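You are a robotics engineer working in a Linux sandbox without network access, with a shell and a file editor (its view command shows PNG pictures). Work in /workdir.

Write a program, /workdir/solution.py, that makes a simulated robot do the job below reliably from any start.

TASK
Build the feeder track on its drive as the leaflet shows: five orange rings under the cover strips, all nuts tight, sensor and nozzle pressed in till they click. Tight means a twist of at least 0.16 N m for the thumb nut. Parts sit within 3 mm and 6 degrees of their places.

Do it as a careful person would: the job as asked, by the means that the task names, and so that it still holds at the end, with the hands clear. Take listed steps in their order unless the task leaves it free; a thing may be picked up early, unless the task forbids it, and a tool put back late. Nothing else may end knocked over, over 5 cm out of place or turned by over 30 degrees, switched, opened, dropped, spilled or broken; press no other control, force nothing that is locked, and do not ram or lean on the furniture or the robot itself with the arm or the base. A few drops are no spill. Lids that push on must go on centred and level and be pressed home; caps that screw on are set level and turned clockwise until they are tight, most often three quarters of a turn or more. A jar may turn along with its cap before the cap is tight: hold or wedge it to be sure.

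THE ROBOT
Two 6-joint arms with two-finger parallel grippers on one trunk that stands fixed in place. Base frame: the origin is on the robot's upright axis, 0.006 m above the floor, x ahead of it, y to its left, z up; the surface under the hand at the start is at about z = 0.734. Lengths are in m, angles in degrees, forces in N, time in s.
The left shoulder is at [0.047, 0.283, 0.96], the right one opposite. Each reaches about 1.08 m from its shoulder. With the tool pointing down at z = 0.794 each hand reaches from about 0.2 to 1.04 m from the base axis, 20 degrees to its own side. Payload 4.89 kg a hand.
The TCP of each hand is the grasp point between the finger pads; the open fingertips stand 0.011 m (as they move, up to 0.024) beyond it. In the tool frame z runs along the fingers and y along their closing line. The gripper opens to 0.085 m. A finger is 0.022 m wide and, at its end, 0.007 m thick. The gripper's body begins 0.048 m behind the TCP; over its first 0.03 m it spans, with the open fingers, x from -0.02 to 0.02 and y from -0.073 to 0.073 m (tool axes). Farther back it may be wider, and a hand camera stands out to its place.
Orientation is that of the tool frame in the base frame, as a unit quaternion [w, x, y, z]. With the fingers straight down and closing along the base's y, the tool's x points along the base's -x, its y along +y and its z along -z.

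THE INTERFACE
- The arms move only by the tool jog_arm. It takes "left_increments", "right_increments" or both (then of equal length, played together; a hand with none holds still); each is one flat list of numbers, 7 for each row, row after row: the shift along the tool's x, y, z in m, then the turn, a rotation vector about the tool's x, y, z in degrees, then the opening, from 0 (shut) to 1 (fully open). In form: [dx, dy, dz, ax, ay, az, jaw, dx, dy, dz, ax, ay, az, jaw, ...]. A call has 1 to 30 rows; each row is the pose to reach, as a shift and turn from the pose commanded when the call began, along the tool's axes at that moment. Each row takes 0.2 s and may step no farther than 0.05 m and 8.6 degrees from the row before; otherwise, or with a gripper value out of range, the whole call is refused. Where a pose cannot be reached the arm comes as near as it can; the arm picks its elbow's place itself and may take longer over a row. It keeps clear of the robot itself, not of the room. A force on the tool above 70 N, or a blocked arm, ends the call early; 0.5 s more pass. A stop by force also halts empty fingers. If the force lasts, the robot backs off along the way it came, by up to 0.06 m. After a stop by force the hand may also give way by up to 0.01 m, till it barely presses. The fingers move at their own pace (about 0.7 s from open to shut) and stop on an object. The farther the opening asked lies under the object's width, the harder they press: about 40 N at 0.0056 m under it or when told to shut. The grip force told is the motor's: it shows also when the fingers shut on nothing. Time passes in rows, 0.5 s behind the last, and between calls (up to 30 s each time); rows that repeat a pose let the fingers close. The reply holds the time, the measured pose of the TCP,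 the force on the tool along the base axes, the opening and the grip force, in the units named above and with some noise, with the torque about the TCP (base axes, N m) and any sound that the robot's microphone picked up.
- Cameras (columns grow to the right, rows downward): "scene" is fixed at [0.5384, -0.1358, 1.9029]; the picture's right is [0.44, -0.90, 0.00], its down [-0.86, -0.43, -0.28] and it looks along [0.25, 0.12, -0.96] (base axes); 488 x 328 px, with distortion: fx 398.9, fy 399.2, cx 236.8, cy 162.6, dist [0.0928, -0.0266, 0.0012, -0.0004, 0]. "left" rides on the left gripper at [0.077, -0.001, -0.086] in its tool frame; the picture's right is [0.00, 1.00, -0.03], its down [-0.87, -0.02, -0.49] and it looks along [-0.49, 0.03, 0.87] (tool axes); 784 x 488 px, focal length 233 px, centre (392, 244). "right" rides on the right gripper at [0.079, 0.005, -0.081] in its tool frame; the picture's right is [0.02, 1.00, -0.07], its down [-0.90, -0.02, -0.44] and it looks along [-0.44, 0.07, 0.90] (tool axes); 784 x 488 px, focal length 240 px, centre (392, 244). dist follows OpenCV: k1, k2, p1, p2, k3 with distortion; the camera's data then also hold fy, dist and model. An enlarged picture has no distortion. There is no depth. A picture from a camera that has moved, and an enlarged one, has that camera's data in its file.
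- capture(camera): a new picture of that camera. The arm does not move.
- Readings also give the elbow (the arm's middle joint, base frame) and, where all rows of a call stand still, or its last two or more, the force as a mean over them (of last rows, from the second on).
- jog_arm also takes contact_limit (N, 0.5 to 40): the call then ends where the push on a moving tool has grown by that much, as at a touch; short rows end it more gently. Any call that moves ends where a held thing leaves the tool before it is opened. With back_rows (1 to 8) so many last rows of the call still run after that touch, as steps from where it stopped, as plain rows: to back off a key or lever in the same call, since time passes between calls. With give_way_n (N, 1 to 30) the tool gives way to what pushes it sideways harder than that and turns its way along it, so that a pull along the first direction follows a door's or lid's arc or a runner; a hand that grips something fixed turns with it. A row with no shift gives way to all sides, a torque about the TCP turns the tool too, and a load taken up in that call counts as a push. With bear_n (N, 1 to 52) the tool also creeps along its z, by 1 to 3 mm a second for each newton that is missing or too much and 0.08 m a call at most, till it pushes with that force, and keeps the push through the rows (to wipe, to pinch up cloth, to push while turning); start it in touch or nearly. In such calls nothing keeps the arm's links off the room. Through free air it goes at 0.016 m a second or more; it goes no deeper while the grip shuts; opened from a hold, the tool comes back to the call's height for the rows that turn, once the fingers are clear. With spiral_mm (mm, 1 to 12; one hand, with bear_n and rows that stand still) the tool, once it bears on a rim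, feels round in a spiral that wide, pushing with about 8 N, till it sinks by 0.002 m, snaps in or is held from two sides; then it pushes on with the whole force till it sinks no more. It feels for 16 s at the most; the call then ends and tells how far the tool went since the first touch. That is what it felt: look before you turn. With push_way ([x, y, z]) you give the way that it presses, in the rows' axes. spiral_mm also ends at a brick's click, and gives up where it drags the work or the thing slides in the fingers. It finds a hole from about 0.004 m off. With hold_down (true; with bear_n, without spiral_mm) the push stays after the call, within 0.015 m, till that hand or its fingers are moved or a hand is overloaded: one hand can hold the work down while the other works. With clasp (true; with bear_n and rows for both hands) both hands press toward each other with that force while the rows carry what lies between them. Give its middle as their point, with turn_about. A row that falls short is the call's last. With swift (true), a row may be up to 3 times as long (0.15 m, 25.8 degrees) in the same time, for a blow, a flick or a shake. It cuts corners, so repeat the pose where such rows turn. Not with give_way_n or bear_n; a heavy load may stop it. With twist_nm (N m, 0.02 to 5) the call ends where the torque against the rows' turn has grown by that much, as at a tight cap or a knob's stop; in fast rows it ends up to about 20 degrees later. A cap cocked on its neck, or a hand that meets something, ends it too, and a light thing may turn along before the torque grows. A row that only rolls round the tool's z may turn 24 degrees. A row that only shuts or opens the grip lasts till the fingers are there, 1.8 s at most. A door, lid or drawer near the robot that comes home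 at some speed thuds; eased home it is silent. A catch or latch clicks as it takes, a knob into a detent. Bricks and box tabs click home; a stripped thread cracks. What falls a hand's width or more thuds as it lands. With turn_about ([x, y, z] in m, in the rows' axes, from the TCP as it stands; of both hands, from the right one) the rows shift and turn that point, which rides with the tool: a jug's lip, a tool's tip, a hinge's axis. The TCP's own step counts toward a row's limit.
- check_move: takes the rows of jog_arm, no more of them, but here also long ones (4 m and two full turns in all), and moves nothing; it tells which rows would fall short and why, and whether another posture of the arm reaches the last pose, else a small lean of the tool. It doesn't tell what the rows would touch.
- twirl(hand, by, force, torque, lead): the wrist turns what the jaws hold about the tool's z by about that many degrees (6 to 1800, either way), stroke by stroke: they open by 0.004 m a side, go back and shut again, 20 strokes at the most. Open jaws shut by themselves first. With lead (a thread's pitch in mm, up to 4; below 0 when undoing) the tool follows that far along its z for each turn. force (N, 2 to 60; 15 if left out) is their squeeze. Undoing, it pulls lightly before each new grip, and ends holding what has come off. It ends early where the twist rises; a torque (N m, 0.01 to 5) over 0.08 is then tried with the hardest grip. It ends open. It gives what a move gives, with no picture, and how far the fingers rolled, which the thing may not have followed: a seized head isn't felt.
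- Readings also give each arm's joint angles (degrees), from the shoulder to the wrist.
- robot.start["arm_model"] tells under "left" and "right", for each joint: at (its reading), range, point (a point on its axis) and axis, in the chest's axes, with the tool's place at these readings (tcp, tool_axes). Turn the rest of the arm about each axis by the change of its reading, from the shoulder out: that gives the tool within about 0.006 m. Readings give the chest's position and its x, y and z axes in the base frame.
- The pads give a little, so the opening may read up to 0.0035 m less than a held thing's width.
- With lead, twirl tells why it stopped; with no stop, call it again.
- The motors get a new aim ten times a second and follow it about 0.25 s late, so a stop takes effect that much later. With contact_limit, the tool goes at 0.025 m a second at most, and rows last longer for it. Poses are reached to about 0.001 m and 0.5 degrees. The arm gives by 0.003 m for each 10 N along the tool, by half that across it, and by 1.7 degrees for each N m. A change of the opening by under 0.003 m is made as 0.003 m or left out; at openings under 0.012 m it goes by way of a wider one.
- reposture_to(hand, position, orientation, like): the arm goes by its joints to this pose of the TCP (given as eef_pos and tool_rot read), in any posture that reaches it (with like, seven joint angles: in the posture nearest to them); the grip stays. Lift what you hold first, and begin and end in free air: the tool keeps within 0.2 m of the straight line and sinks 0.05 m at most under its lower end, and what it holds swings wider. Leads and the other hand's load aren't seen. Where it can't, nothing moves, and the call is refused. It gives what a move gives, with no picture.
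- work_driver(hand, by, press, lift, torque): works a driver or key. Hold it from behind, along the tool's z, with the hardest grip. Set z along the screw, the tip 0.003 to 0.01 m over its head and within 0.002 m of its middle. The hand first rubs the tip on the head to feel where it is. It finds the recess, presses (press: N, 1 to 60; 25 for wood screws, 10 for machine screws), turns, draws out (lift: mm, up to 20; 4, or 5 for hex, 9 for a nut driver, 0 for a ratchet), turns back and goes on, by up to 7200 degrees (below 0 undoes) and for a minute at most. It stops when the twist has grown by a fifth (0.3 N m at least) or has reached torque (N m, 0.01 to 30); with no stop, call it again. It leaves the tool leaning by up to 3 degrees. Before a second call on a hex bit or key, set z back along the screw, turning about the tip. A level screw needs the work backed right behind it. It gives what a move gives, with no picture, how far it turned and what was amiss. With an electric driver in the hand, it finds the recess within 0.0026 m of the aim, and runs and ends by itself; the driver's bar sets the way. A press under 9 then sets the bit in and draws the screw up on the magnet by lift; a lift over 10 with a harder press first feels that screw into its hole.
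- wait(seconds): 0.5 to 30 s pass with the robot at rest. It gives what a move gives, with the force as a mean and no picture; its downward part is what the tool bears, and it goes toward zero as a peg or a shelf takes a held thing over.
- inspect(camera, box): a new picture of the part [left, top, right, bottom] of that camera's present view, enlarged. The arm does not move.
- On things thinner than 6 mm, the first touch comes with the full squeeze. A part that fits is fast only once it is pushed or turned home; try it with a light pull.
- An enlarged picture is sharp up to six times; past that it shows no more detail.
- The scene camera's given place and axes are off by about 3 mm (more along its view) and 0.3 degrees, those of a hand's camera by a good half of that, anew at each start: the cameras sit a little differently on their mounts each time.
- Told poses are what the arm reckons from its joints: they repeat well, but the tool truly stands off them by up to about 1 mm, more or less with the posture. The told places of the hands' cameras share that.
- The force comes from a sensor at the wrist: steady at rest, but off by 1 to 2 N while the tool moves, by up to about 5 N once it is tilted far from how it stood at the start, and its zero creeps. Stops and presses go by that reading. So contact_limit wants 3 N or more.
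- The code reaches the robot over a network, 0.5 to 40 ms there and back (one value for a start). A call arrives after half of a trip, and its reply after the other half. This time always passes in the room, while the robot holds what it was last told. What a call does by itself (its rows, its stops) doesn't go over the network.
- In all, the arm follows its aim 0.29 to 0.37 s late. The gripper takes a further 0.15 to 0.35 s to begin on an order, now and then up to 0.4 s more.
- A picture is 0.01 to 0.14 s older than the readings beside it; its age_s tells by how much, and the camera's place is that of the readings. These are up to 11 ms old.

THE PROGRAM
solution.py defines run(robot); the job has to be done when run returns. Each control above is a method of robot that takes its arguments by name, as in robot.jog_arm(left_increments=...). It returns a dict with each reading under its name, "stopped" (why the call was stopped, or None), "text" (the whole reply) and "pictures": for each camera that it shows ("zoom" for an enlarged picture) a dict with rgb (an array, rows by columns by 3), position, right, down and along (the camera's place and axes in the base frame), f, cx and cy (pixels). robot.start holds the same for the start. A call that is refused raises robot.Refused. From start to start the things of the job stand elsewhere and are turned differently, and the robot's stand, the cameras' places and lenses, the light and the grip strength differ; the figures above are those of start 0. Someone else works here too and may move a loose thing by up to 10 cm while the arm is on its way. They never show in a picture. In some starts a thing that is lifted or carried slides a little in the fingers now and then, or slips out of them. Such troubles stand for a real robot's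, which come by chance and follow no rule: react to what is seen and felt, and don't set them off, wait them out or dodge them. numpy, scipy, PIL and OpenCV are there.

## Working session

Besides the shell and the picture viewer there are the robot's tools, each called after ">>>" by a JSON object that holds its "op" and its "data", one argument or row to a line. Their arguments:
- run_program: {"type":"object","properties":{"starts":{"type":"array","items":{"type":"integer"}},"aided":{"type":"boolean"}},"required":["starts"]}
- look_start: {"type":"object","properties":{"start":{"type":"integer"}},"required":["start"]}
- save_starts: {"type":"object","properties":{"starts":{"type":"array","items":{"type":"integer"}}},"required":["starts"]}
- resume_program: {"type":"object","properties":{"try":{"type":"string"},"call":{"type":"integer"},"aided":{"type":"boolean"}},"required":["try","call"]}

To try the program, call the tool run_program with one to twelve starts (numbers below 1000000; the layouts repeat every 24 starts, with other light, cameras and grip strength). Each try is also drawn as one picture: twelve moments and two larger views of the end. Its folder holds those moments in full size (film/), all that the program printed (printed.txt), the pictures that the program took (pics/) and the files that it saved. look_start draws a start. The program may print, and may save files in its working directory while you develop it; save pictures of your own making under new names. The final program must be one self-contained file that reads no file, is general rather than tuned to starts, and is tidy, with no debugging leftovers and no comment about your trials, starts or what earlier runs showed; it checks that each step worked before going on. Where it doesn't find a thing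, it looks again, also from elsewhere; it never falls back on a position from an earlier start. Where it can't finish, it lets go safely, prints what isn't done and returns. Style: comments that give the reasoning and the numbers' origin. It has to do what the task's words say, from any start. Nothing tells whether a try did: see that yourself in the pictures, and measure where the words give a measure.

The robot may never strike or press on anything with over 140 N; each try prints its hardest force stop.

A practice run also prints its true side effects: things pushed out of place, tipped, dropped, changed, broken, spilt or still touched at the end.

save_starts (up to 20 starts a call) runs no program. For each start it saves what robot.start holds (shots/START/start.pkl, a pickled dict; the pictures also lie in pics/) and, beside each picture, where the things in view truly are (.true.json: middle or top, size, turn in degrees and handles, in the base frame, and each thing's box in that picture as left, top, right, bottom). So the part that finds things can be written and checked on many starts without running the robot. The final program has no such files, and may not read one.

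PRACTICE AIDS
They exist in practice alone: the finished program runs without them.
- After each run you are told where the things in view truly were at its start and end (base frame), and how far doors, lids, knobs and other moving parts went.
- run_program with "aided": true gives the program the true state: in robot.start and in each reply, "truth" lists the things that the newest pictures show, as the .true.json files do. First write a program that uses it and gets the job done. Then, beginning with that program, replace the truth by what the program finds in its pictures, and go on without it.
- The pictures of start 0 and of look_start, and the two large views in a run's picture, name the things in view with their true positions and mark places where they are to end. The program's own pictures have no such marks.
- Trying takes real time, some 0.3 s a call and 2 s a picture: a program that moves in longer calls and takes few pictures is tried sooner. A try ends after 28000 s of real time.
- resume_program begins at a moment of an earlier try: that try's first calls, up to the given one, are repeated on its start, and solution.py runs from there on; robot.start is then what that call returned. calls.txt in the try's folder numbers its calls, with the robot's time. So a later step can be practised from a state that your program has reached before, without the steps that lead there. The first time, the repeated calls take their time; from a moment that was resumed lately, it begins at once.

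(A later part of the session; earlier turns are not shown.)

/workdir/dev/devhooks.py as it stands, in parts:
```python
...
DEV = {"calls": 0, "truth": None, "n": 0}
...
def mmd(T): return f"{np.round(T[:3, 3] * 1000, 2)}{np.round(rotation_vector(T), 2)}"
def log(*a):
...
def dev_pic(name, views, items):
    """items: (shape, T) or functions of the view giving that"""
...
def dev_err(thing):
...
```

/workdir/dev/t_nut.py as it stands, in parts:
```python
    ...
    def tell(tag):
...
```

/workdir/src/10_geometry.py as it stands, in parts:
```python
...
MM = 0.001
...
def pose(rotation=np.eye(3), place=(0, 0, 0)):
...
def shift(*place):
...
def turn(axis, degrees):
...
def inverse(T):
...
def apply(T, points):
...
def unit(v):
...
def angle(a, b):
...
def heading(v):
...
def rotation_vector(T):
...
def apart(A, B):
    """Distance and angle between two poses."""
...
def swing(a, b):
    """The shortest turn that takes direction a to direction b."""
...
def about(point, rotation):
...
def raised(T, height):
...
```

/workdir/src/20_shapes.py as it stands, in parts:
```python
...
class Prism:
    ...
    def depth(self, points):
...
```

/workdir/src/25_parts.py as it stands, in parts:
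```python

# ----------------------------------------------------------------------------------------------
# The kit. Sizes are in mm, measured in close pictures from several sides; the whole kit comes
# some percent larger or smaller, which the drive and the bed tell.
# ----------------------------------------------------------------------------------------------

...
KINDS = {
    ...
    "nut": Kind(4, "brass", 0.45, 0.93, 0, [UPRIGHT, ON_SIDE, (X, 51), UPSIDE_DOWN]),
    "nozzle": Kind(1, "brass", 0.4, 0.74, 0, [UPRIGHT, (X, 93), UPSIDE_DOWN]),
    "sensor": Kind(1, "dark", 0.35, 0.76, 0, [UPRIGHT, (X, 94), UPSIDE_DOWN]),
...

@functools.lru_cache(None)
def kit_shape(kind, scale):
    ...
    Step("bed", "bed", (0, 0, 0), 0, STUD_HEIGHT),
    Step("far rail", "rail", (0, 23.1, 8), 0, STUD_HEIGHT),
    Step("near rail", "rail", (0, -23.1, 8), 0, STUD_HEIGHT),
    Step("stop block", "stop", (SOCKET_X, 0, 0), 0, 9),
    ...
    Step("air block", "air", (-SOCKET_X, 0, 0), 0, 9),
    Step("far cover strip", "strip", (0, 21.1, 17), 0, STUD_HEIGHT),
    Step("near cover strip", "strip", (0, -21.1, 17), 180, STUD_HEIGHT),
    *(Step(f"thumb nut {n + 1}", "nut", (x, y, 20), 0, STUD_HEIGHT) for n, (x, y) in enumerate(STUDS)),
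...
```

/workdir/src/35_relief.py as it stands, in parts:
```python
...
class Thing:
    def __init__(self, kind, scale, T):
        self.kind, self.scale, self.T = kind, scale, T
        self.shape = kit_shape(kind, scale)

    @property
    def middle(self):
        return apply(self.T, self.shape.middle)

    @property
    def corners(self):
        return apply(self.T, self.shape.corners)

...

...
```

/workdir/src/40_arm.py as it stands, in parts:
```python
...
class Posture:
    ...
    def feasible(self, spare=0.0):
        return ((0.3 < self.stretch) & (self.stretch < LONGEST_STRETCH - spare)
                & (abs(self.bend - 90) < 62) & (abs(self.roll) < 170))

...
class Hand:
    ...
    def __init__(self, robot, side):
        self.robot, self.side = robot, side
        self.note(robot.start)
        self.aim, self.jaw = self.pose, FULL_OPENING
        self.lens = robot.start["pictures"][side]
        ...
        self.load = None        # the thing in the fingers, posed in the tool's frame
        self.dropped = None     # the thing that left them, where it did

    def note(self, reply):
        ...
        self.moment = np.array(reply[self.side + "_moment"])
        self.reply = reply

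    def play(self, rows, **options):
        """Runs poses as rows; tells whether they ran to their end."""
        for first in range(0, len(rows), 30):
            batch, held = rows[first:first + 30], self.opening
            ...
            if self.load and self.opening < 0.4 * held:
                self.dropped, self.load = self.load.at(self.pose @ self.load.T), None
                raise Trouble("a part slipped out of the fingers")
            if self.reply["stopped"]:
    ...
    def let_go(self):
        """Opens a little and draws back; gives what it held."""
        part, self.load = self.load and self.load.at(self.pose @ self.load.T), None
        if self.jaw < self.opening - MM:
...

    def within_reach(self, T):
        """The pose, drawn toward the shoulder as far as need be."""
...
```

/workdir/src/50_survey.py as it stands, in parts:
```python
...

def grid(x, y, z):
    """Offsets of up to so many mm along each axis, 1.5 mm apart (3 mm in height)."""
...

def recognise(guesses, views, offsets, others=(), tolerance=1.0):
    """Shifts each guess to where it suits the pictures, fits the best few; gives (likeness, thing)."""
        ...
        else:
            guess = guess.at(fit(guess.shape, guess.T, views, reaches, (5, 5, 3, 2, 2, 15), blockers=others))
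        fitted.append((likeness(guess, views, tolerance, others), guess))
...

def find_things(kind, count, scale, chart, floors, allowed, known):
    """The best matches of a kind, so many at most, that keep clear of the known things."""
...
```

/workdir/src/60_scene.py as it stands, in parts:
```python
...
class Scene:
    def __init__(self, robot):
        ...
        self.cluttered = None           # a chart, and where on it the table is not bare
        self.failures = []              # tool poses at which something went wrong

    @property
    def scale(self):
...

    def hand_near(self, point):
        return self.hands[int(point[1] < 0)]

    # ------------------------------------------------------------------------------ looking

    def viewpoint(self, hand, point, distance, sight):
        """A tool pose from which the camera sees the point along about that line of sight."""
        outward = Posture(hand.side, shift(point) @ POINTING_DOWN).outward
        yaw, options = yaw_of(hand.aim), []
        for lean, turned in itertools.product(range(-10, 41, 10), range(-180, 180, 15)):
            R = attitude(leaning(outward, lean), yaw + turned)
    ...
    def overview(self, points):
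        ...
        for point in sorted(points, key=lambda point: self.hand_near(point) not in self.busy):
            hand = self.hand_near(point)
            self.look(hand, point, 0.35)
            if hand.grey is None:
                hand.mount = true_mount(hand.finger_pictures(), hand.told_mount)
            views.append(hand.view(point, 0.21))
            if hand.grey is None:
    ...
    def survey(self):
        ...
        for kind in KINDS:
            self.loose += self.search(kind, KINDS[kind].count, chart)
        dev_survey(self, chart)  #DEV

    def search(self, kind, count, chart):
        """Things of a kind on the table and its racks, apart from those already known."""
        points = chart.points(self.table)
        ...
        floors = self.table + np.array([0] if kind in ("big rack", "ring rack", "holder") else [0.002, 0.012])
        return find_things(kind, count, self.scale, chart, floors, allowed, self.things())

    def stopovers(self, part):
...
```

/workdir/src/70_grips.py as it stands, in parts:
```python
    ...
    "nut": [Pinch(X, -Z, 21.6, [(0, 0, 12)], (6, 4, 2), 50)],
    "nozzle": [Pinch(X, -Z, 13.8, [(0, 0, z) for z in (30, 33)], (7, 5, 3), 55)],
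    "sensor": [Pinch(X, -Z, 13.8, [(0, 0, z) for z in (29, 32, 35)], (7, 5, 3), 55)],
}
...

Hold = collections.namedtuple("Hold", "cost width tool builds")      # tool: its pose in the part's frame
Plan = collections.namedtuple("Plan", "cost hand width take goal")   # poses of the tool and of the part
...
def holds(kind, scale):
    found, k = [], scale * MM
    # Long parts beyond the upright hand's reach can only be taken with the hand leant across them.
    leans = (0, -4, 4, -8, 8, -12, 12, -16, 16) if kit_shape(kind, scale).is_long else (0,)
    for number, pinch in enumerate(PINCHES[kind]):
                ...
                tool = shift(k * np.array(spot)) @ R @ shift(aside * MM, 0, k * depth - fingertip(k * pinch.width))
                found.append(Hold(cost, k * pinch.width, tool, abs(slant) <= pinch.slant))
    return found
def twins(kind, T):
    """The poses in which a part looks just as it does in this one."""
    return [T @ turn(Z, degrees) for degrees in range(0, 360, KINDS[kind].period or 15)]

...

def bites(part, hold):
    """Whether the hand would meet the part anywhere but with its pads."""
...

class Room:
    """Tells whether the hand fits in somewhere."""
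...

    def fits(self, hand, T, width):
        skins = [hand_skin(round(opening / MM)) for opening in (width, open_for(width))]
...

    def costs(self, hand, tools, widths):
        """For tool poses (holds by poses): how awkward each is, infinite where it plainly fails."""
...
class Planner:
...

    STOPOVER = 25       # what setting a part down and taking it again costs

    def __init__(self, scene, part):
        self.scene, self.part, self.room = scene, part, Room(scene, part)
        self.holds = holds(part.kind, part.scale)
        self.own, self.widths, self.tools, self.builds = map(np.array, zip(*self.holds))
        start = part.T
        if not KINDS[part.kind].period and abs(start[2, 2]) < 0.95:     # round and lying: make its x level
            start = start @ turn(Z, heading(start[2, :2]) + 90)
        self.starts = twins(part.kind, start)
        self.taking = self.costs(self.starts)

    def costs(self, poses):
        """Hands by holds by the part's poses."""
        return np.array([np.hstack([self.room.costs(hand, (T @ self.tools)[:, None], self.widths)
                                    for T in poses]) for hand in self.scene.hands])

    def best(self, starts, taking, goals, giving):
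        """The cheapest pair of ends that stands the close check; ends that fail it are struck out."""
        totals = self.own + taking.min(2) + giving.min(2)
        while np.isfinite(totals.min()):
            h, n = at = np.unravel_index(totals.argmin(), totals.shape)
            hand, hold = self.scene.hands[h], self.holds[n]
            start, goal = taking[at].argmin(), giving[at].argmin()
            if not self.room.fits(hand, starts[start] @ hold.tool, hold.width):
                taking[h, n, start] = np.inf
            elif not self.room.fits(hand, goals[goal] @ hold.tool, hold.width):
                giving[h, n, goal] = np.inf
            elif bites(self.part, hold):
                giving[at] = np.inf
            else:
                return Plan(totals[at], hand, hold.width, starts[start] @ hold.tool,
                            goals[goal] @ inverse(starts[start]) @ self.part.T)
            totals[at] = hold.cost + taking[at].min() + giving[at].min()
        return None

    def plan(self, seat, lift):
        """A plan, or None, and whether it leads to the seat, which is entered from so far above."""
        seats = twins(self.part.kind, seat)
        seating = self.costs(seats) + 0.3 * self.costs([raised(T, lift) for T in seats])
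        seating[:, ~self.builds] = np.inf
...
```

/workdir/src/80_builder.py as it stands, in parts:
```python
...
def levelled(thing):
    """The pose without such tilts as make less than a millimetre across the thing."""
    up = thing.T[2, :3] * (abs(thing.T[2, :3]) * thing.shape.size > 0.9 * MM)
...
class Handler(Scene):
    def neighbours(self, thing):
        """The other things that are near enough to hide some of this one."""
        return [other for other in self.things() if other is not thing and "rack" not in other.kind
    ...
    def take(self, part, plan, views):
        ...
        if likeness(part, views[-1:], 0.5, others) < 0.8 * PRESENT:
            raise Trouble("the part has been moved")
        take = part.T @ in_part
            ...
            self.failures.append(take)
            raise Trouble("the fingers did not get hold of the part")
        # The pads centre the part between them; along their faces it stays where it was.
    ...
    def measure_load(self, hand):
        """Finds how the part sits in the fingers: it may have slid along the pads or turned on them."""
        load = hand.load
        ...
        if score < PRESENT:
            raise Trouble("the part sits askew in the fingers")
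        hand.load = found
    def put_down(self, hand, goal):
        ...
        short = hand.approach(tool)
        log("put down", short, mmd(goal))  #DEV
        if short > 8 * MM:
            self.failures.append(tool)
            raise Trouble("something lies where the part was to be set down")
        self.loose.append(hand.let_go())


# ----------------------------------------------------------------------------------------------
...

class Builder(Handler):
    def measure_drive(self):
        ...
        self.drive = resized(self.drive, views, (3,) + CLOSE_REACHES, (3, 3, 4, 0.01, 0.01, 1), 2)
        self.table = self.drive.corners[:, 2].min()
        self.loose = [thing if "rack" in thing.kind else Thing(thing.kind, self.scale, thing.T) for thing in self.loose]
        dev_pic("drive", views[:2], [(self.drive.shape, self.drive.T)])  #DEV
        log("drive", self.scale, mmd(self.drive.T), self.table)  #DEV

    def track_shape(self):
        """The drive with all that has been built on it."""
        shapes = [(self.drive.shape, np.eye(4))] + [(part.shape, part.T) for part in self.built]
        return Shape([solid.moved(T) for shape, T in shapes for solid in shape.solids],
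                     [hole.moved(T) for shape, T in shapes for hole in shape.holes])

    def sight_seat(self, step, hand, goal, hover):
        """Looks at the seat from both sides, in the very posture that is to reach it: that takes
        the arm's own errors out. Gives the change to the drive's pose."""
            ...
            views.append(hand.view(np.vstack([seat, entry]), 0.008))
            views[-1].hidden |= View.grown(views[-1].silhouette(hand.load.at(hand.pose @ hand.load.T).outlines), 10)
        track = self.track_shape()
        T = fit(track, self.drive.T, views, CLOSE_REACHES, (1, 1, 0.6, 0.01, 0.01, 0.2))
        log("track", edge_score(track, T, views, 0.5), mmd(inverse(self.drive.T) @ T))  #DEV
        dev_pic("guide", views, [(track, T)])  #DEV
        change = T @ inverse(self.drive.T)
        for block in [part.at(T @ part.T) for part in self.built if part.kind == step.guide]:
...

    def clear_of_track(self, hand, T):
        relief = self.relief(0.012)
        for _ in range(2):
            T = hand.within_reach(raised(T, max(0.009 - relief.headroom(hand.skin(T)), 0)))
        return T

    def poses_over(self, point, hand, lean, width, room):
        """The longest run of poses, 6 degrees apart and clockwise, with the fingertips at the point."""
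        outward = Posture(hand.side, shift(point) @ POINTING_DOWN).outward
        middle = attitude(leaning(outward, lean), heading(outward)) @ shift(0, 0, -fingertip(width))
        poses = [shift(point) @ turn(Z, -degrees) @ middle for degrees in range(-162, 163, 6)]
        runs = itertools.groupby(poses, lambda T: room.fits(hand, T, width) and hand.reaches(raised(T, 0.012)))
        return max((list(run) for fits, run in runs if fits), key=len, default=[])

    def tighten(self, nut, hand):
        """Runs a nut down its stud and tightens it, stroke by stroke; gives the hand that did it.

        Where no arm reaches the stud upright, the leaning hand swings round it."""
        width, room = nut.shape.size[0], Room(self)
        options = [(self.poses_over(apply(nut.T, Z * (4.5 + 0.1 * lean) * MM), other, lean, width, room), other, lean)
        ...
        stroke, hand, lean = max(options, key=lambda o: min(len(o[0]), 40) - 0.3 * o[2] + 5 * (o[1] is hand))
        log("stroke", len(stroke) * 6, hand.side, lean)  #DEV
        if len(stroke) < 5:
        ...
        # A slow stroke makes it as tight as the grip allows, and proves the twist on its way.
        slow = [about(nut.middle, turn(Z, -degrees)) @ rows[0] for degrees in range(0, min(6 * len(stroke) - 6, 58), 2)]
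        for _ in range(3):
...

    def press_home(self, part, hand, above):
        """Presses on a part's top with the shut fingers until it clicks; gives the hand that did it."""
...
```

View /workdir/runs/010_start1/d0060_drive.jpg

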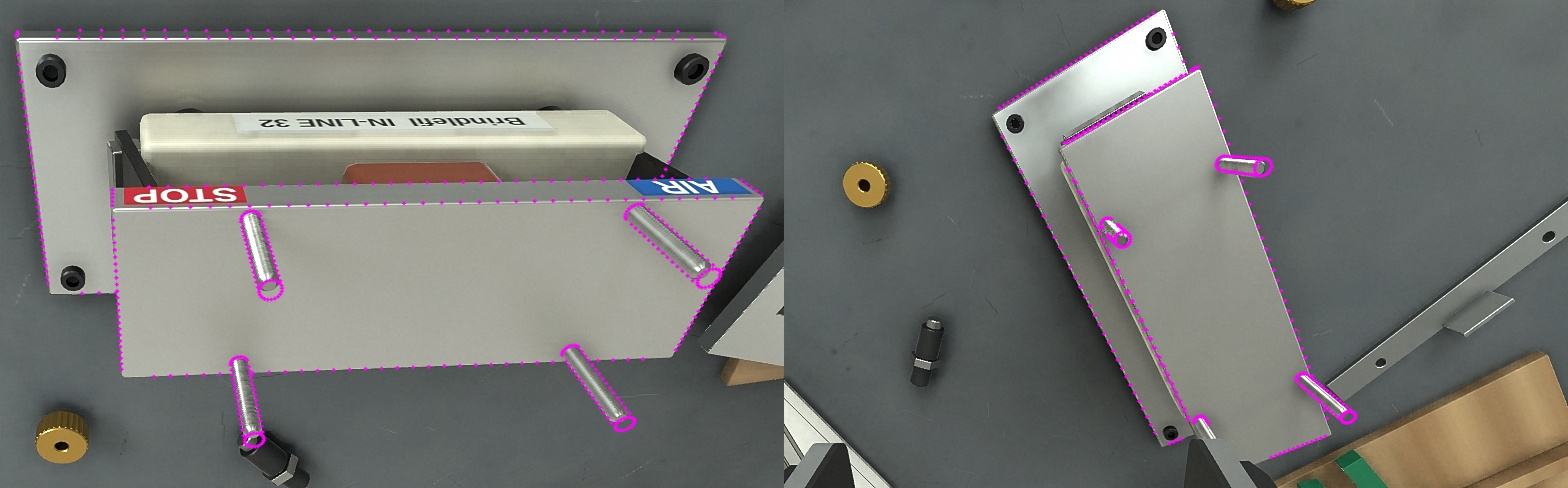

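```bash
cd /workdir && python3 - <<'EOF'
def sub(p,*pairs):
    s=open(p).read()
    for a,b in pairs:
        if isinstance(a,tuple): a=s[s.index(a[0]):s.index(a[1]) if a[1] else None]
        assert s.count(a)==1,(p,a,s.count(a)); s=s.replace(a,b)
    open(p,'w').write(s)
open('dev/ed.py','w').write('''def sub(p,*pairs):
    s=open('/workdir/'+p).read()
    for a,b in pairs:
        if isinstance(a,tuple): i=s.index(a[0]); a=s[i:s.index(a[1],i) if a[1] else None]
        assert s.count(a)==1,(p,a,s.count(a)); s=s.replace(a,b)
    open('/workdir/'+p,'w').write(s)
''')
sub('src/25_parts.py',
 ('"far rail"','"rail 1"'),('"near rail"','"rail 2"'),('"far cover strip"','"cover strip 1"'),('"near cover strip"','"cover strip 2"'),
 ('Kind(1, "brass", 0.4,','Kind(1, "brass", 0.3,'))
sub('src/35_relief.py',
 ('''        self.shape = kit_shape(kind, scale)
''','''        self.shape = kit_shape(kind, scale)
        self.troubles = 0           # how often it has balked
        self.is_fresh = False       # just found again, and not yet looked at closely
        self.is_fast = False        # tightened, or clicked in
'''))
sub('src/40_arm.py',
 ('(abs(self.roll) < 170)','(abs(self.roll) < 171)'),
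 ('''        self.robot, self.side = robot, side
''','''        self.robot, self.side = robot, side
        self.sounds = []
'''),
 ('''        self.dropped = None     # the thing that left them, where it did
''','''        self.origin = None      # where that thing lay
        self.dropped = None     # the thing that left the fingers, where it did
'''),
 ('''        self.reply = reply
''','''        self.reply = reply
        if reply.get("heard"):
            self.sounds.append(str(reply["heard"]))
            log("HEARD", reply["heard"])  #DEV
'''),
 ('''                self.dropped, self.load = self.load.at(self.pose @ self.load.T), None
''','''                self.dropped, self.load = self.carried, None
                log("DROP", self.reply["stopped"], self.dropped.middle)  #DEV
'''),
 ('''    def play(self, rows, **options):''','''    @property
    def carried(self):
        """The load in the base frame."""
        return self.load and self.load.at(self.pose @ self.load.T)

    def play(self, rows, **options):'''),
 ('part, self.load = self.load and self.load.at(self.pose @ self.load.T), None','part, self.load = self.carried, None'),
 ('''    def within_reach(self, T):''','''    def outward(self, point):
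        """The level direction in which the arm stretches toward a point."""
        return Posture(self.side, shift(point) @ POINTING_DOWN).outward

    def within_reach(self, T):'''))
sub('src/50_survey.py',
 ('''def grid(x, y, z):''','''def ways_to_lean(thing):
    """The thing tilted every way about its middle, as where it has fallen against something."""
    if thing.shape.is_long:
        turns = [turn(Z, heading(thing.T[:3, 0]) + yaw) @ turn(Y, pitch) @ turn(X, roll)
                 for yaw in range(0, KINDS[thing.kind].period, 180)
                 for pitch in range(-30, 31, 5) for roll in range(-90, 270 if thing.kind == "strip" else 90, 20)]
    else:
        turns = [turn(Z, yaw) @ turn(X, tilt) @ turn(Z, spin) for tilt in range(0, 181, 15)
                 for yaw in np.linspace(0, 360, 1 + int(20 * np.sin(np.radians(tilt))), False)
                 for spin in range(0, KINDS[thing.kind].period or 1, 20)]
    return [thing.at(shift(thing.middle) @ R @ shift(-thing.shape.middle)) for R in turns]


def grid(x, y, z):'''),
 ('def recognise(guesses, views, offsets, others=(), tolerance=1.0):','def recognise(guesses, views, offsets, others=(), tolerance=1.0, tilt=2):'),
 ('(5, 5, 3, 2, 2, 15)','(5, 5, 3, tilt, tilt, 15)'),
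 (('def find_things(',None),'''def find_things(kind, count, scale, chart, floors, allowed, known, phantoms):
    """The best (likeness, thing) of a kind, so many at most, that keep clear of the known things
    and are none of the phantoms, which a closer look has shown to be false."""
    matches, chosen = [], []
    is_long = kit_shape(kind, scale).is_long
    offsets = grid(3, 3, 6) if is_long else grid(9, 9, 9) if kind in PATCHES else grid(18, 18, 9)
    for _, x, y, degrees, floor, size in likely_places(kind, scale, chart, floors, allowed):
        place = np.array([x, y, floor])
        near = best_views(chart.views, place, 3)
        if not near:
            continue
        guesses = ways_to_lie(kind, size, place, [degrees, degrees + 180] if is_long else range(0, 360, 15))
        hiding = [t for t in known if ("drive" in t.kind or "rack" in kind or t.kind == "bed")
                  and np.linalg.norm(t.middle - place) < 0.18]
        score, thing = recognise(guesses, near, offsets, hiding)
        if all(t.kind != kind or np.linalg.norm(t.middle - thing.middle) > 5 * MM for t in phantoms):
            matches.append((score / KINDS[kind].likeness, thing))
        chosen = []
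        for score, thing in sorted(matches, key=lambda pair: -pair[0]):
            others = [t for t in known if "rack" not in t.kind + kind] + [t for _, t in chosen]
            if len(chosen) < count and not any(overlap(thing, t) for t in others):
                chosen.append((score, thing))
        if len(chosen) == count and chosen[-1][0] > 0.92:
            break
    log("found", kind, [round(score, 2) for score, _ in chosen])  #DEV
    return chosen
'''))
sub('src/60_scene.py',
 ('''        self.failures = []              # tool poses at which something went wrong
''','''        self.failures = []              # tool poses at which something went wrong
        self.phantoms = []              # finds that a closer look did not bear out
'''),
 ('''    def hand_near(self, point):
        return self.hands[int(point[1] < 0)]
''','''    def hand_near(self, point):
        return self.hands[int(point[1] < 0)]

    def hand_for(self, point):
        """The hand that is at work, if the point is well within its sight, or else the nearer one."""
        for hand in self.busy:
            if Posture(hand.side, shift(point) @ POINTING_DOWN).stretch < LONGEST_STRETCH + 0.05:
                return hand
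        return self.hand_near(point)
'''),
 ('''        outward = Posture(hand.side, shift(point) @ POINTING_DOWN).outward
        yaw, options = yaw_of(hand.aim), []''','''        outward, yaw, options = hand.outward(point), yaw_of(hand.aim), []'''),
 ('''            hand = self.hand_near(point)
            self.look(hand, point, 0.35)
''','''            hand = self.hand_near(point)
            beyond = Posture(hand.side, shift(point) @ POINTING_DOWN).stretch - LONGEST_STRETCH
            point = point - max(beyond - 0.17, 0) * hand.outward(point)
            self.look(hand, point, 0.35)
'''),
 ('''            self.loose += self.search(kind, KINDS[kind].count, chart)
''','''            self.loose += [thing for score, thing in self.search(kind, KINDS[kind].count, chart) if score > 0.7]
'''),
 ('''    def search(self, kind, count, chart):
        """Things of a kind on the table and its racks, apart from those already known."""''','''    def search(self, kind, count, chart):
        """Matches of a kind on the table and its racks, apart from the things already known."""'''),
 ('''        return find_things(kind, count, self.scale, chart, floors, allowed, self.things())
''','''        return find_things(kind, count, self.scale, chart, floors, allowed, self.things(), self.phantoms)

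    def search_track(self, kind, chart):
        """Matches of a kind that has fallen onto the drive or onto what is built there."""
        x, y, _ = np.moveaxis(apply(inverse(self.drive.T), chart.points(self.table)), -1, 0)
        allowed, top = (abs(x) < 0.13) & (abs(y) < 0.045), self.drive.T[2, 3]
        return [match for floors in ([0.003, 0.013], [0.022, 0.032]) for match in
                find_things(kind, 1, self.scale, chart, top + np.array(floors), allowed, self.things(), self.phantoms)]

    def look_for(self, kind, point):
        """Finds a part that has been moved or dropped: round where it was last, then everywhere."""
        point = np.array([*point[:2], self.table])
        around = [point + apply(turn(Z, degrees), 0.09 * X) for degrees in (45, 135, 225, 315)]
        views, matches = [], []
        for points in (around, self.table_points((-0.25, -0.08, 0.12), np.linspace(-0.53, 0.53, 6))):
            views += self.overview(points)
            chart = Chart(views)
            matches += self.search(kind, 1, chart)
            if all(score < 0.92 for score, _ in matches):
                matches += self.search_track(kind, chart)
            dev_chart(self, chart, [thing for _, thing in matches])  #DEV
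            if any(score > 0.75 for score, _ in matches):
                break
        # A part that leans on something matches only half as well; the closer look will tell.
        score, part = max(matches, key=lambda match: match[0], default=(0, None))
        if score > 0.4:
            log("look_for", kind, score, part.middle, "from", point, dev_err(part))  #DEV
            part.is_fresh = True
            self.loose.append(part)
'''))
sub('src/70_grips.py',
 ('[(0, 0, z) for z in (30, 33)], (7, 5, 3), 55)','[(0, 0, z) for z in (30, 33)], (7, 5, 3, 1), 55)'),
 ('[(0, 0, z) for z in (29, 32, 35)], (7, 5, 3), 55)','[(0, 0, z) for z in (29, 32, 35)], (7, 5, 3, 1), 55)'),
 (('Hold = collections','@functools'),'''# The tool's pose in the part's frame, and whether the part can be built in when held so.
Hold = collections.namedtuple("Hold", "cost width tool builds")
# The tool's pose for taking the part, and the pose that the part is to be brought into.
Plan = collections.namedtuple("Plan", "cost hand hold take goal")


def bites(shape, tool, width):
    """Whether the hand would meet the part anywhere but with its pads."""
    points = apply(tool, np.vstack(hand_skin(round(width / MM) + (6 if shape.is_long else 1))))
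    points = points[((points > shape.low) & (points < shape.high)).all(1)]
    return any((solid.depth(points) < 0).any() for solid in shape.solids)


'''),
 ('''    found, k = [], scale * MM
''','''    found, k, shape = [], scale * MM, kit_shape(kind, scale)
'''),
 ('if kit_shape(kind, scale).is_long else (0,)','if shape.is_long else (0,)'),
 ('''                found.append(Hold(''','''                if not bites(shape, tool, k * pinch.width):
                    found.append(Hold('''),
 ('KINDS[kind].period or 15)]','KINDS[kind].period or 10)]'),
 (('def bites(part, hold):','class Room'),''),
 (('    def fits(self, hand, T, width):','    def costs(self, hand, tools'),'''    def fits(self, hand, T, *openings):
        skins = [hand_skin(round(opening / MM)) for opening in openings]
        return (hand.reaches(T)
                and all(self.fine.headroom(apply(T, fingers)) > 0.6 * MM for fingers, _ in skins)
                and self.coarse.headroom(apply(T, skins[-1][1])) > 5 * MM
                and self.coarse.headroom(arm_skin(hand.side, T)) > 10 * MM)

    def grips(self, hand, T, width):
        return self.fits(hand, T, width, open_for(width))

'''),
 (('    STOPOVER = 25 ',None),'''    STOPOVER = 25       # what setting a part down and taking it again costs
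    SKEW = 7            # degrees by which the shutting fingers may turn a part

    def __init__(self, scene, part, start):
        self.scene, self.part, self.room = scene, part, Room(scene, part)
        self.holds = holds(part.kind, part.scale)
        self.own, self.widths, self.tools, self.builds = map(np.array, zip(*self.holds))
        is_round = not KINDS[part.kind].period
        if is_round and abs(start[2, 2]) < 0.95:    # lying: its x is made level, for the pads to close along
            start = start @ turn(Z, heading(start[2, :2]) + 90)
        straight = [T for T in twins(part.kind, start) if not is_round or abs(T[2, 0]) < 0.6]
        skews = (0,) if is_round and abs(start[2, 2]) > 0.95 else (0, -self.SKEW, self.SKEW)
        middle = apply(start, part.shape.middle)
        self.starts = [about(middle, turn(Z, skew)) @ T for skew in skews for T in straight]
        self.taking = self.costs(self.starts)
        self.taking[..., len(straight):] += self.STOPOVER + 5

    def costs(self, poses):
        """Hands by holds by the part's poses."""
        return np.array([np.hstack([self.room.costs(hand, (T @ self.tools)[:, None], self.widths)
                                    for T in poses]) for hand in self.scene.hands])

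    def best(self, goals, giving):
        """The cheapest pair of ends that stands the close check; ends that fail it are struck out."""
        totals = self.own + self.taking.min(2) + giving.min(2)
        while np.isfinite(totals.min()):
            h, n = at = np.unravel_index(totals.argmin(), totals.shape)
            hand, hold = self.scene.hands[h], self.holds[n]
            start, goal = self.taking[at].argmin(), giving[at].argmin()
            if not self.room.grips(hand, self.starts[start] @ hold.tool, hold.width):
                self.taking[h, n, start] = np.inf
            elif not self.room.grips(hand, goals[goal] @ hold.tool, hold.width):
                giving[h, n, goal] = np.inf
            else:
                return Plan(totals[at], hand, hold, self.starts[start] @ hold.tool, goals[goal])
            totals[at] = hold.cost + self.taking[at].min() + giving[at].min()
        return None

    def can_take(self):
        return self.best(self.starts, self.taking) is not None

    def plan(self, seat, lift, stopovers_made):
        """A plan, or None, and whether it leads to the seat, which is entered from so far above."""
        seats, toll = twins(self.part.kind, seat), self.STOPOVER * (1 + stopovers_made)
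        seating = self.costs(seats) + 0.3 * self.costs([raised(T, lift) for T in seats])
        seating[:, ~self.builds] = np.inf
        if self.part.kind == "ring":    # the fingers have to stand over the rails
            seating[:, :, [abs(T[:3, 0] @ seat[:3, 1]) < 0.99 for T in seats]] = np.inf
        direct = self.best(seats, seating)
        if direct and direct.cost < toll + 10:
            return direct, True

        # From the seat backward: what it costs to go on from each stopover, by up to two more.
        stops, topples = self.scene.stopovers(self.part)
        if not stops:
            return direct, True
        stopping, onward = self.costs(stops), np.where(topples, 10, np.inf)
        for _ in range(3):
            ending = np.minimum(seating.min(2), (stopping + onward).min(2) + toll)
            onward = np.where(topples, 10, (stopping + (self.own + ending)[..., None]).min((0, 1)))
        detour = self.best(stops, stopping + onward + toll)
        return (detour, False) if detour and (not direct or detour.cost < direct.cost) else (direct, True)
'''))
EOF
cat > src/80_handler.py <<'EOF'


# ----------------------------------------------------------------------------------------------
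# Handling parts: looking at them closely, taking them, setting them down
# ----------------------------------------------------------------------------------------------

CLOSE_REACHES = (2, 1.5, 1, 0.7, 0.5, 0.4)
# In a close picture most of a part's edges show; at its empty place hardly any do.
CERTAIN, PRESENT = 0.7, 0.5


def levelled(thing):
    """The pose without such tilts as make less than a millimetre across the thing."""
    up = thing.T[2, :3] * (abs(thing.T[2, :3]) * thing.shape.size > 0.9 * MM)
    return about(thing.middle, swing(thing.T[:3, :3] @ unit(up), Z)) @ thing.T


class Handler(Scene):
    def neighbours(self, thing):
        """The other things that are near enough to hide some of this one."""
        return [other for other in self.things() if other is not thing and "rack" not in other.kind
                and np.linalg.norm(other.middle - thing.middle) < (other.shape.size[0] + thing.shape.size[0]) / 2 + 0.06]

    def examine(self, part):
        """Measures a part from two sides; gives the views. One that has gone is looked for."""
        hand, views, others = self.hand_for(part.middle), [], self.neighbours(part)
        outward = hand.outward(part.middle)
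        aside = unit(np.cross(Z, part.T[:3, 0] if part.shape.is_long else outward))
        for side in (-1, 1):
            self.look(hand, part.middle, 0.2 if part.shape.is_long else 0.16, 0.5 * side * aside + 0.25 * outward - Z)
            views.append(hand.view(part.corners, 0.018))
        foot = [*apply(part.T, part.shape.centroid)[:2], part.corners[:, 2].min()]
        headings = heading(part.T[:3, 0]) + np.arange(0, 360, 180 if part.shape.is_long else 15)
        lying = [part, *ways_to_lie(part.kind, self.scale, foot, np.round(headings))]
        matches = []
        for guesses, offsets, tilt in ((lying, grid(5, 5, 9), 2), (lying, grid(18, 18, 12), 2),
                                       (ways_to_lean(part), grid(6, 6, 9), 10)):
            matches.append(recognise(guesses, views, offsets, others, 0.5, tilt))
            if matches[-1][0] > CERTAIN:
                break
        score, found = max(matches, key=lambda match: match[0])
        log("examine", part.kind, [m[0] for m in matches], np.round((found.middle - part.middle) / MM, 1), "tilt", round(angle(found.T[:3, 2], Z), 1), dev_err(found))  #DEV
        dev_pic("exam", views, [(found.shape, found.T)], part)  #DEV
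        was_fresh, part.is_fresh = part.is_fresh, False
        if score < (PRESENT if was_fresh else (PRESENT + CERTAIN) / 2):
            self.loose.remove(part)
            self.phantoms += [part] * was_fresh
            self.look_for(part.kind, part.middle)
            raise Trouble("the part was not where it had been")
        part.T = levelled(found)
        return views

    def take(self, part, plan, views):
        hand, in_part, others = plan.hand, inverse(part.T) @ plan.take, self.neighbours(part)
        hand.jaw = open_for(plan.hold.width)
        self.travel(hand, hand.within_reach(backed(plan.take, 0.032)))
        views = [view for view in views if view.hand is hand] + [hand.view(part.corners, 0.012)]
        part.T = fit(part.shape, part.T, views, CLOSE_REACHES, (2, 2, 0.8, 0.01, 0.01, 3), blockers=others)
        score = edge_score(part.shape, part.T, views[-1:], 0.5, others)
        log("hover", score, dev_err(part))  #DEV
        dev_pic("hover", views[-1:], [(part.shape, part.T)], part)  #DEV
        if score < 0.8 * PRESENT:
            self.failures.append(plan.take)
            raise Trouble("the part has been moved")
        take = part.T @ in_part
        hand.home_in(hand.within_reach(backed(take, 0.022)))
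        short = hand.approach(take)
        if short < 2 * MM:
            hand.grip(0)
        log("gripped", short, hand.opening, plan.hold.width, hand.force, mmd(inverse(take) @ hand.pose))  #DEV
        if short >= 2 * MM or abs(hand.opening - plan.hold.width) > 2 * MM:
            self.failures.append(take)
            raise Trouble("the fingers did not get hold of the part")
        # The pads centre the part between them; along their faces it stays where it was.
        hand.load = part.at(shift(apply(inverse(hand.pose), take[:3, 3]) * [1, 0, 1]) @ inverse(plan.hold.tool))
        hand.origin = hand.carried.T
        self.loose.remove(part)
        hand.move(hand.within_reach(raised(hand.aim, 0.02)), stride=0.01)

    def measure_load(self, hand):
        """Finds how the part sits in the fingers: it may have slid along the pads or turned on them."""
        load, pads = hand.load, Z * (fingertip(hand.opening) - 6 * MM)
        views = [hand.view(hand.carried.corners, 0.01).from_tool()]
        # One picture tells depth poorly, so first the part is taken to sit much as it was gripped.
        found = load.at(fit(load.shape, load.T, views, CLOSE_REACHES, (0.7, 0.3, 0.5, 1, 2, 1)))
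        score = edge_score(load.shape, found.T, views, 0.5)
        log("load", score, np.round((found.middle - load.middle) * 1000, 2), np.round(rotation_vector(found.T @ inverse(load.T)), 1), dev_err(found.at(hand.pose @ found.T)))  #DEV
        if score < CERTAIN or np.linalg.norm(found.middle - load.middle) > 1.5 * MM:
            for x, z, degrees in itertools.product((0, -4, 4, -8, 8), (0, 4, -4, 8), (0, -5, 5, -12, 12, -24, 24)):
                guess = shift(x * MM, 0, z * MM) @ about(pads, turn(Y, degrees)) @ load.T
                T = fit(load.shape, guess, views, (3,) + CLOSE_REACHES, (4, 0.3, 4, 1, 6, 1))
                merit = edge_score(load.shape, T, views, 0.5) - 0.01
                if merit > score:
                    score, found = merit, load.at(T)
            log("  SLID", score, np.round((found.middle - load.middle) * 1000, 2), np.round(rotation_vector(found.T @ inverse(load.T)), 1), dev_err(found.at(hand.pose @ found.T)))  #DEV
        dev_pic("load", views, [(found.shape, found.T)], load)  #DEV
        if score < PRESENT:
            raise Trouble("the part sits askew in the fingers")
        hand.load = found

    def put_down(self, hand, goal):
        """Sets the load on the table in this pose, unless something has come to lie there."""
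        tool = goal @ inverse(hand.load.T)
        self.travel(hand, hand.within_reach(raised(tool, 0.035)))
        hand.take_bearings()
        short = hand.approach(tool)
        log("put down", short, mmd(goal))  #DEV
        if short > 8 * MM and not any(apart(T, tool)[0] < 0.02 for T in self.failures):
            self.failures += [tool] * 3
            raise Trouble("something lies where the part was to be set down")
        self.loose.append(hand.let_go())

    def set_aside(self, hand):
        """Sets the load down where that is easiest, however it sits in the fingers."""
        room, part = Room(self), hand.carried
        stops = np.array([T for stop in [hand.origin] + self.stopovers(part)[0] for T in twins(part.kind, stop)])
        for height in (0, 3 * MM, 7 * MM, 15 * MM):     # the tips may stand out beyond the part
            tools = raised(stops, height) @ inverse(hand.load.T)
            costs = room.costs(hand, tools[None], np.array([hand.opening]))[0]
            for n in np.argsort(costs)[:np.isfinite(costs).sum()]:
                if room.grips(hand, tools[n], hand.opening):
                    return self.put_down(hand, raised(stops[n], height))
        return self.put_down(hand, hand.origin)

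    def shoves(self, part, hand):
        """Pairs of tool poses between which the shut fingers push a part over free ground."""
        room, crowded = Room(self, part), Room(self)
        skin, centre = apply(part.T, part.shape.skin), apply(part.T, part.shape.centroid)
        level_axis = part.T[:3, abs(part.T[2, :3]).argmin()]
        stands_round = not KINDS[part.kind].period and abs(part.T[2, 2]) > 0.95
        if not KINDS[part.kind].period and not stands_round:
            level_axis = part.T[:3, 2]
        ways = [turn(Z, heading(level_axis) + degrees)[:3, 0] for degrees in range(0, 360, 30 if stands_round else 90)]
        ways.sort(key=lambda way: way @ hand.outward(centre))
        for distance, way in itertools.product((0.03, 0.022, 0.015, 0.05, 0.08, 0.12), ways):
            if (apply(inverse(self.table_edge), centre + distance * way)[1] < 0.03 or
                    any(room.fine.headroom(skin + d * way) < -4 * MM for d in np.arange(distance, 0.003, -0.004))):
                continue
            for lean, yaw in itertools.product(range(0, 51, 10), range(0, 360, 90)):
                R = attitude(leaning(hand.outward(centre), lean), heading(way) + yaw)
                tips = apply(R, hand_skin(0)[0])
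                tips = tips[tips[:, 2] < tips[:, 2].min() + max(np.ptp(skin[:, 2]) - 2 * MM, MM)]
                front = tips[tips @ way > (tips @ way).max() - MM].mean(0)
                behind = centre + (((skin - centre) @ way).min() - 4 * MM) * way
                start = shift(*(behind - front)[:2], skin[:, 2].min() + 1.5 * MM - tips[:, 2].min()) @ R
                path = [shift(d * way) @ start for d in np.linspace(0, distance + 4 * MM, 8)]
                if crowded.fits(hand, start, 0) and all(room.fits(hand, T, 0) for T in path):
                    yield start, path[-1], distance * way
                    break

    def shove(self, part):
        """Pushes a part that no grip can get at to where one can."""
        hand = self.hand_near(part.middle)
        for start, end, by in self.shoves(part, hand):
            if Planner(self, part, shift(by) @ part.T).can_take():
                log("shove", part.kind, by, angle(start[:3, 2], -Z))  #DEV
                hand.jaw = 0
                self.travel(hand, hand.within_reach(raised(start, 0.04)))
                hand.take_bearings()
                if hand.approach(start) > 3 * MM:
                    raise Trouble("the fingers do not get behind the part")
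                short = hand.approach(raised(end, hand.pose[2, 3] - start[2, 3]), limit=8)
                part.T = shift(by - short * unit(by)) @ part.T
                hand.move(hand.within_reach(shift(-3 * MM * unit(by)) @ hand.aim))
                hand.let_go()
                return
        raise Trouble("no hand can get at the part")

    def recover(self):
        """After trouble: both hands empty and clear, and a dropped part found again."""
        for hand in [hand for hand in self.hands if hand in self.busy]:
            for _ in range(3):
                try:
                    self.set_aside(hand) if hand.load else hand.let_go()
                    break
                except (Trouble, self.robot.Refused) as trouble:
                    print("While letting go:", trouble)
        for hand in self.hands:
            dropped, hand.dropped = hand.dropped, None
            if dropped:
                self.look_for(dropped.kind, dropped.middle)
EOF
python3 - <<'EOF'
exec(open('/workdir/dev/ed.py').read())
import os
s=open('/workdir/src/80_builder.py').read()
s=s[s.index('\n\n# ----------------------------------------------------------------------------------------------\n# Building'):]
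open('/workdir/src/85_builder.py','w').write(s); os.remove('/workdir/src/80_builder.py')
sub('src/85_builder.py',
 ('''        self.table = self.drive.corners[:, 2].min()
''','''        self.table = self.drive.corners[:, 2].min()
        # The labels on the top plate's side, a red STOP and a blue AIR, tell its ends apart.
        labels = np.mgrid[-78:79:2, -27:28:54, -9:-1:2].reshape(3, -1).T
        labels, vote = labels[abs(labels[:, 0]) > 52] * self.scale * MM, 0
        for view in views:
            facing = labels[labels[:, 1] * (apply(inverse(self.drive.T), view.eye)[1] - labels[:, 1]) > 0]
            if len(facing):
                pixels = view.project(apply(self.drive.T, facing))[None]
                vote += view.read(view.maps["red"] - view.maps["blue"], pixels)[0] @ np.sign(facing[:, 0])
        log("labels", vote)  #DEV
        if vote < 0:
            self.drive.T = self.drive.T @ turn(Z, 180)
'''),
 ('''    def sight_seat(self, step, hand, goal, hover):''','''    def track_pose(self, views):
        """The drive's pose as it shows in these views, with the errors of their arm and posture."""
        return fit(self.track_shape(), self.drive.T, views, CLOSE_REACHES, (1, 1, 0.6, 0.01, 0.01, 0.2))

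    def sight_seat(self, step, hand, goal, hover):'''),
 ('hand.load.at(hand.pose @ hand.load.T).outlines','hand.carried.outlines'),
 (('        track = self.track_shape()\n        T = fit','        change = T @'),'''        T = self.track_pose(views)
        log("track", edge_score(self.track_shape(), T, views, 0.5), mmd(inverse(self.drive.T) @ T))  #DEV
        dev_pic("guide", views, [(self.track_shape(), T)])  #DEV
'''),
 ('def poses_over(self, point, hand, lean, width, room):','def poses_over(self, point, hand, lean, room, *openings):'),
 ('''        outward = Posture(hand.side, shift(point) @ POINTING_DOWN).outward
''','''        outward = hand.outward(point)
'''),
 ('shift(0, 0, -fingertip(width))','shift(0, 0, -fingertip(openings[0]))'),
 ('room.fits(hand, T, width) and','room.fits(hand, T, *openings) and'),
 ('''    def tighten(self, nut, hand):
        """Runs a nut down its stud and tightens it, stroke by stroke; gives the hand that did it.
''','''    def tighten(self, nut, seat):
        """Runs a nut down its stud and tightens it, stroke by stroke.
'''),
 (('        width, room = nut.shape','        log("stroke"'),'''        width, room = nut.shape.size[0], Room(self, nut)
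        options = [(self.poses_over(apply(seat, Z * (4.5 + 0.1 * lean) * MM), hand, lean, room, width, open_for(width)), hand, lean)
                   for lean in (0, 8, 14, 20, 28) for hand in self.hands]
        stroke, hand, lean = max(options, key=lambda o: min(len(o[0]), 40) - 0.3 * o[2] + 5 * (o[1] in self.busy))
'''),
 ('about(nut.middle, turn(Z, -degrees))','about(seat[:3, 3], turn(Z, -degrees))'),
 ('''                hand.let_go()
                return hand
''','''                hand.let_go()
                return
'''),
 (('    def press_home(',None),'''    def press_home(self, part):
        """Presses on a part's top with the shut fingers, ever harder, until it clicks."""
        top, room = apply(part.T, Z * part.shape.high[2]), Room(self, part)
        hands = sorted(self.hands, key=lambda hand: hand not in self.busy)
        for lean, hand in itertools.product(range(0, 31, 2), hands):
            poses = self.poses_over(top, hand, lean, room, 0)
            if poses:
                break
        else:
            raise Trouble("no hand can press on the part")
        touch = poses[len(poses) // 2]
        hand.jaw = 0
        self.travel(hand, hand.within_reach(raised(touch, 0.015)))
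        hand.home_in(hand.within_reach(raised(touch, 0.005)))
        hand.approach(raised(touch, -0.012))
        log("touch", (hand.pose - touch)[:3, 3] * 1000)  #DEV
        for push in (15, 28, 40, 52):       # such fits take 5 to 45 N
            hand.play([hand.aim] * 8, bear_n=push, push_way=[float(n) for n in -hand.aim[2, :3]])
            log("press", push, (hand.pose - touch)[:3, 3] * 1000, hand.force)  #DEV
            if self.has_clicked():
                break
        hand.move(hand.within_reach(raised(hand.aim, GIVE * push + 0.01)))
        hand.take_bearings()
        if not self.has_clicked():
            raise Trouble("the part does not click in")

    def has_clicked(self):
        return any("snap" in sound or "click" in sound for hand in self.hands for sound in hand.sounds)

    def mount(self, step, hand, goal, lift):
        """Lowers the load into its seat, trying a little to each side if it stands on the rim."""
        def hover():
            return self.clear_of_track(hand, raised(goal @ inverse(hand.load.T), lift + 0.009))

        goal = self.sight_seat(step, hand, goal, hover()) @ goal
        self.travel(hand, hover())
        room = Room(self)
        for other in self.hands:
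            other.sounds.clear()
        for x, y in ((0, 0), (0, 1.2), (0, -1.2), (1.2, 0), (-1.2, 0)):
            self.measure_load(hand)
            tool = shift(self.drive.T[:3, :2] @ [x * MM, y * MM]) @ goal @ inverse(hand.load.T)
            if not room.grips(hand, hand.within_reach(raised(tool, 2 * MM), spare=0.1 * MM), hand.opening):
                log("  tight fit")  #DEV
            if Posture(hand.side, tool).stretch > LONGEST_STRETCH + 3 * MM:
                raise Trouble("the part has slid in the fingers")
            over = self.clear_of_track(hand, raised(tool, lift + 0.003), 0.003)
            hand.home_in(over)
            if step.kind == "ring":
                above = hand.approach(tool)
            else:
                hand.approach(raised(tool, lift + MM))
                above = hand.set_down(tool[2, 3])
            log("lowered", above, np.round(self.drive.T[:3, :3].T @ (hand.pose - tool)[:3, 3] * 1000, 2), hand.force, hand.moment)  #DEV
            if above < (lift - 3 * MM if step.kind == "nut" or step.guide else 2.5 * MM):
                self.loose.append(hand.let_go())
                return
            hand.move(hand.within_reach(raised(hand.aim, over[2, 3] - hand.pose[2, 3] + 0.003)), stride=0.005)
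        self.failures.append(tool)
        raise Trouble("the part does not go down into its seat")

    def choose(self, kind, seat):
        """The part to go on with: one that is on the track already, or else the nearest willing one."""
        def parts():
            return [thing for thing in self.loose if thing.kind == kind]

        if not parts():
            self.look_for(kind, self.drive.middle)
        if not parts():
            raise Trouble("the part is nowhere to be seen")
        return min(parts(), key=lambda part: (part.middle[2] < self.table + 0.06, part.troubles,
                                              np.linalg.norm(part.middle - seat[:3, 3])))

    def advance(self, step, place, stopovers_made):
        """Looks at the step's part and does what comes next for it; tells what that was."""
        part = self.choose(step.kind, self.drive.T @ place)
        lift = (step.entry - step.place[2]) * self.scale * MM
        views = self.examine(part)
        part.troubles += 1
        if part.middle[2] > self.drive.T[2, 3]:
            seat = self.track_pose(views) @ place
            aside, above, degrees = misfit(part, seat)
            log("misfit", aside / MM, above / MM, degrees)  #DEV
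            if (step.kind == "nut" or step.guide) and not part.is_fast:
                if aside < 3 * MM and above < lift - 2 * MM and degrees < 12:
                    self.tighten(part, seat) if step.kind == "nut" else self.press_home(part)
                    part.T, part.is_fast = seat, True
                    return "fastened"
            elif np.hypot(aside, above) < 2.5 * MM and degrees < 5:     # the task allows 3 mm and 6 degrees
                self.loose.remove(part)
                return "found in place"
            elif part.is_fast:
                part.is_fast = False
                raise Trouble("the part is fast but not in its place")

        part.T = raised(part.T, max(self.table - part.corners[:, 2].min(), 0))
        seat = self.drive.T @ place
        if step.kind == "ring":     # no finger fits between the rails: it is let go as it enters them
            seat, lift = raised(seat, lift - 0.8 * MM), 0
        plan, is_direct = Planner(self, part, part.T).plan(seat, lift + 2 * MM, stopovers_made)
        if not plan:
            self.shove(part)
            return "shoved"
        log("plan", plan.hand.side, is_direct, plan.cost, angle(plan.take[:3, 2], -Z), angle((plan.goal @ plan.hold.tool)[:3, 2], -Z))  #DEV
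        self.take(part, plan, views)
        if not is_direct:
            self.measure_load(plan.hand)
            self.put_down(plan.hand, plan.goal)
            return "set down"
        self.mount(step, plan.hand, plan.goal, lift)
        if step.kind == "ring":
            self.loose[-1].T = self.drive.T @ place
        return "mounted"

    def build(self, step):
        """Works on a step until its part is seen in its place."""
        place = shift(self.scale * MM * np.array(step.place)) @ turn(Z, step.yaw)
        done = collections.Counter()
        while not done["found in place"]:
            if done["trouble"] >= 8 or sum(done.values()) >= 24:
                raise Trouble("too many tries have failed")
            try:
                done[self.advance(step, place, done["set down"])] += 1
            except (Trouble, self.robot.Refused) as trouble:
                print(f"{step.name}: {trouble}")
                log("TROUBLE", trouble)  #DEV
                done["trouble"] += 1
                self.recover()
        self.built.append(Thing(step.kind, self.scale, place))


def run(robot):
    job = Builder(robot)
    try:
        job.survey()
        job.measure_drive()
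        for step in STEPS:
            job.build(step)
        print("The feeder track is built.")
    except (Trouble, robot.Refused) as trouble:
        print(f"Given up, as {trouble}. Not done:", ", ".join(step.name for step in STEPS[len(job.built):]))
    for hand in job.hands:
        try:
            job.park(hand)
        except (Trouble, robot.Refused) as trouble:
            print("Not parked:", trouble)
'''),
 ('''    def clear_of_track(self, hand, T):''','''    def clear_of_track(self, hand, T, gap=0.009):'''),
 ('max(0.009 - relief.headroom','max(gap - relief.headroom'),
 ('''class Builder(Handler):''','''def misfit(part, seat):
    """How far a part is beside and above its seat, and by how many degrees it is turned from it."""
    x, y, z = part.middle - apply(seat, part.shape.middle)
    if KINDS[part.kind].period:
        return np.hypot(x, y), z, min(apart(part.T, T)[1] for T in twins(part.kind, seat))
    return np.hypot(x, y), z, angle(part.T[:3, 2], Z)


class Builder(Handler):'''))
sub('src/85_builder.py',
 ('''            if not room.grips(hand, hand.within_reach(raised(tool, 2 * MM), spare=0.1 * MM), hand.opening):
                log("  tight fit")  #DEV
            if Posture(hand.side, tool).stretch > LONGEST_STRETCH + 3 * MM:
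                raise Trouble("the part has slid in the fingers")
''','''            if (not Posture(hand.side, tool).feasible(-3 * MM)
                    or relief.headroom(apply(tool, np.vstack(hand_skin(round(hand.opening / MM))))) < -2 * MM):
                raise Trouble("the part has slid too far in the fingers")
'''),('''        room = Room(self)
        for other in''','''        relief = self.relief(0)
        for other in'''))
EOF
```

```text
(no output)
```

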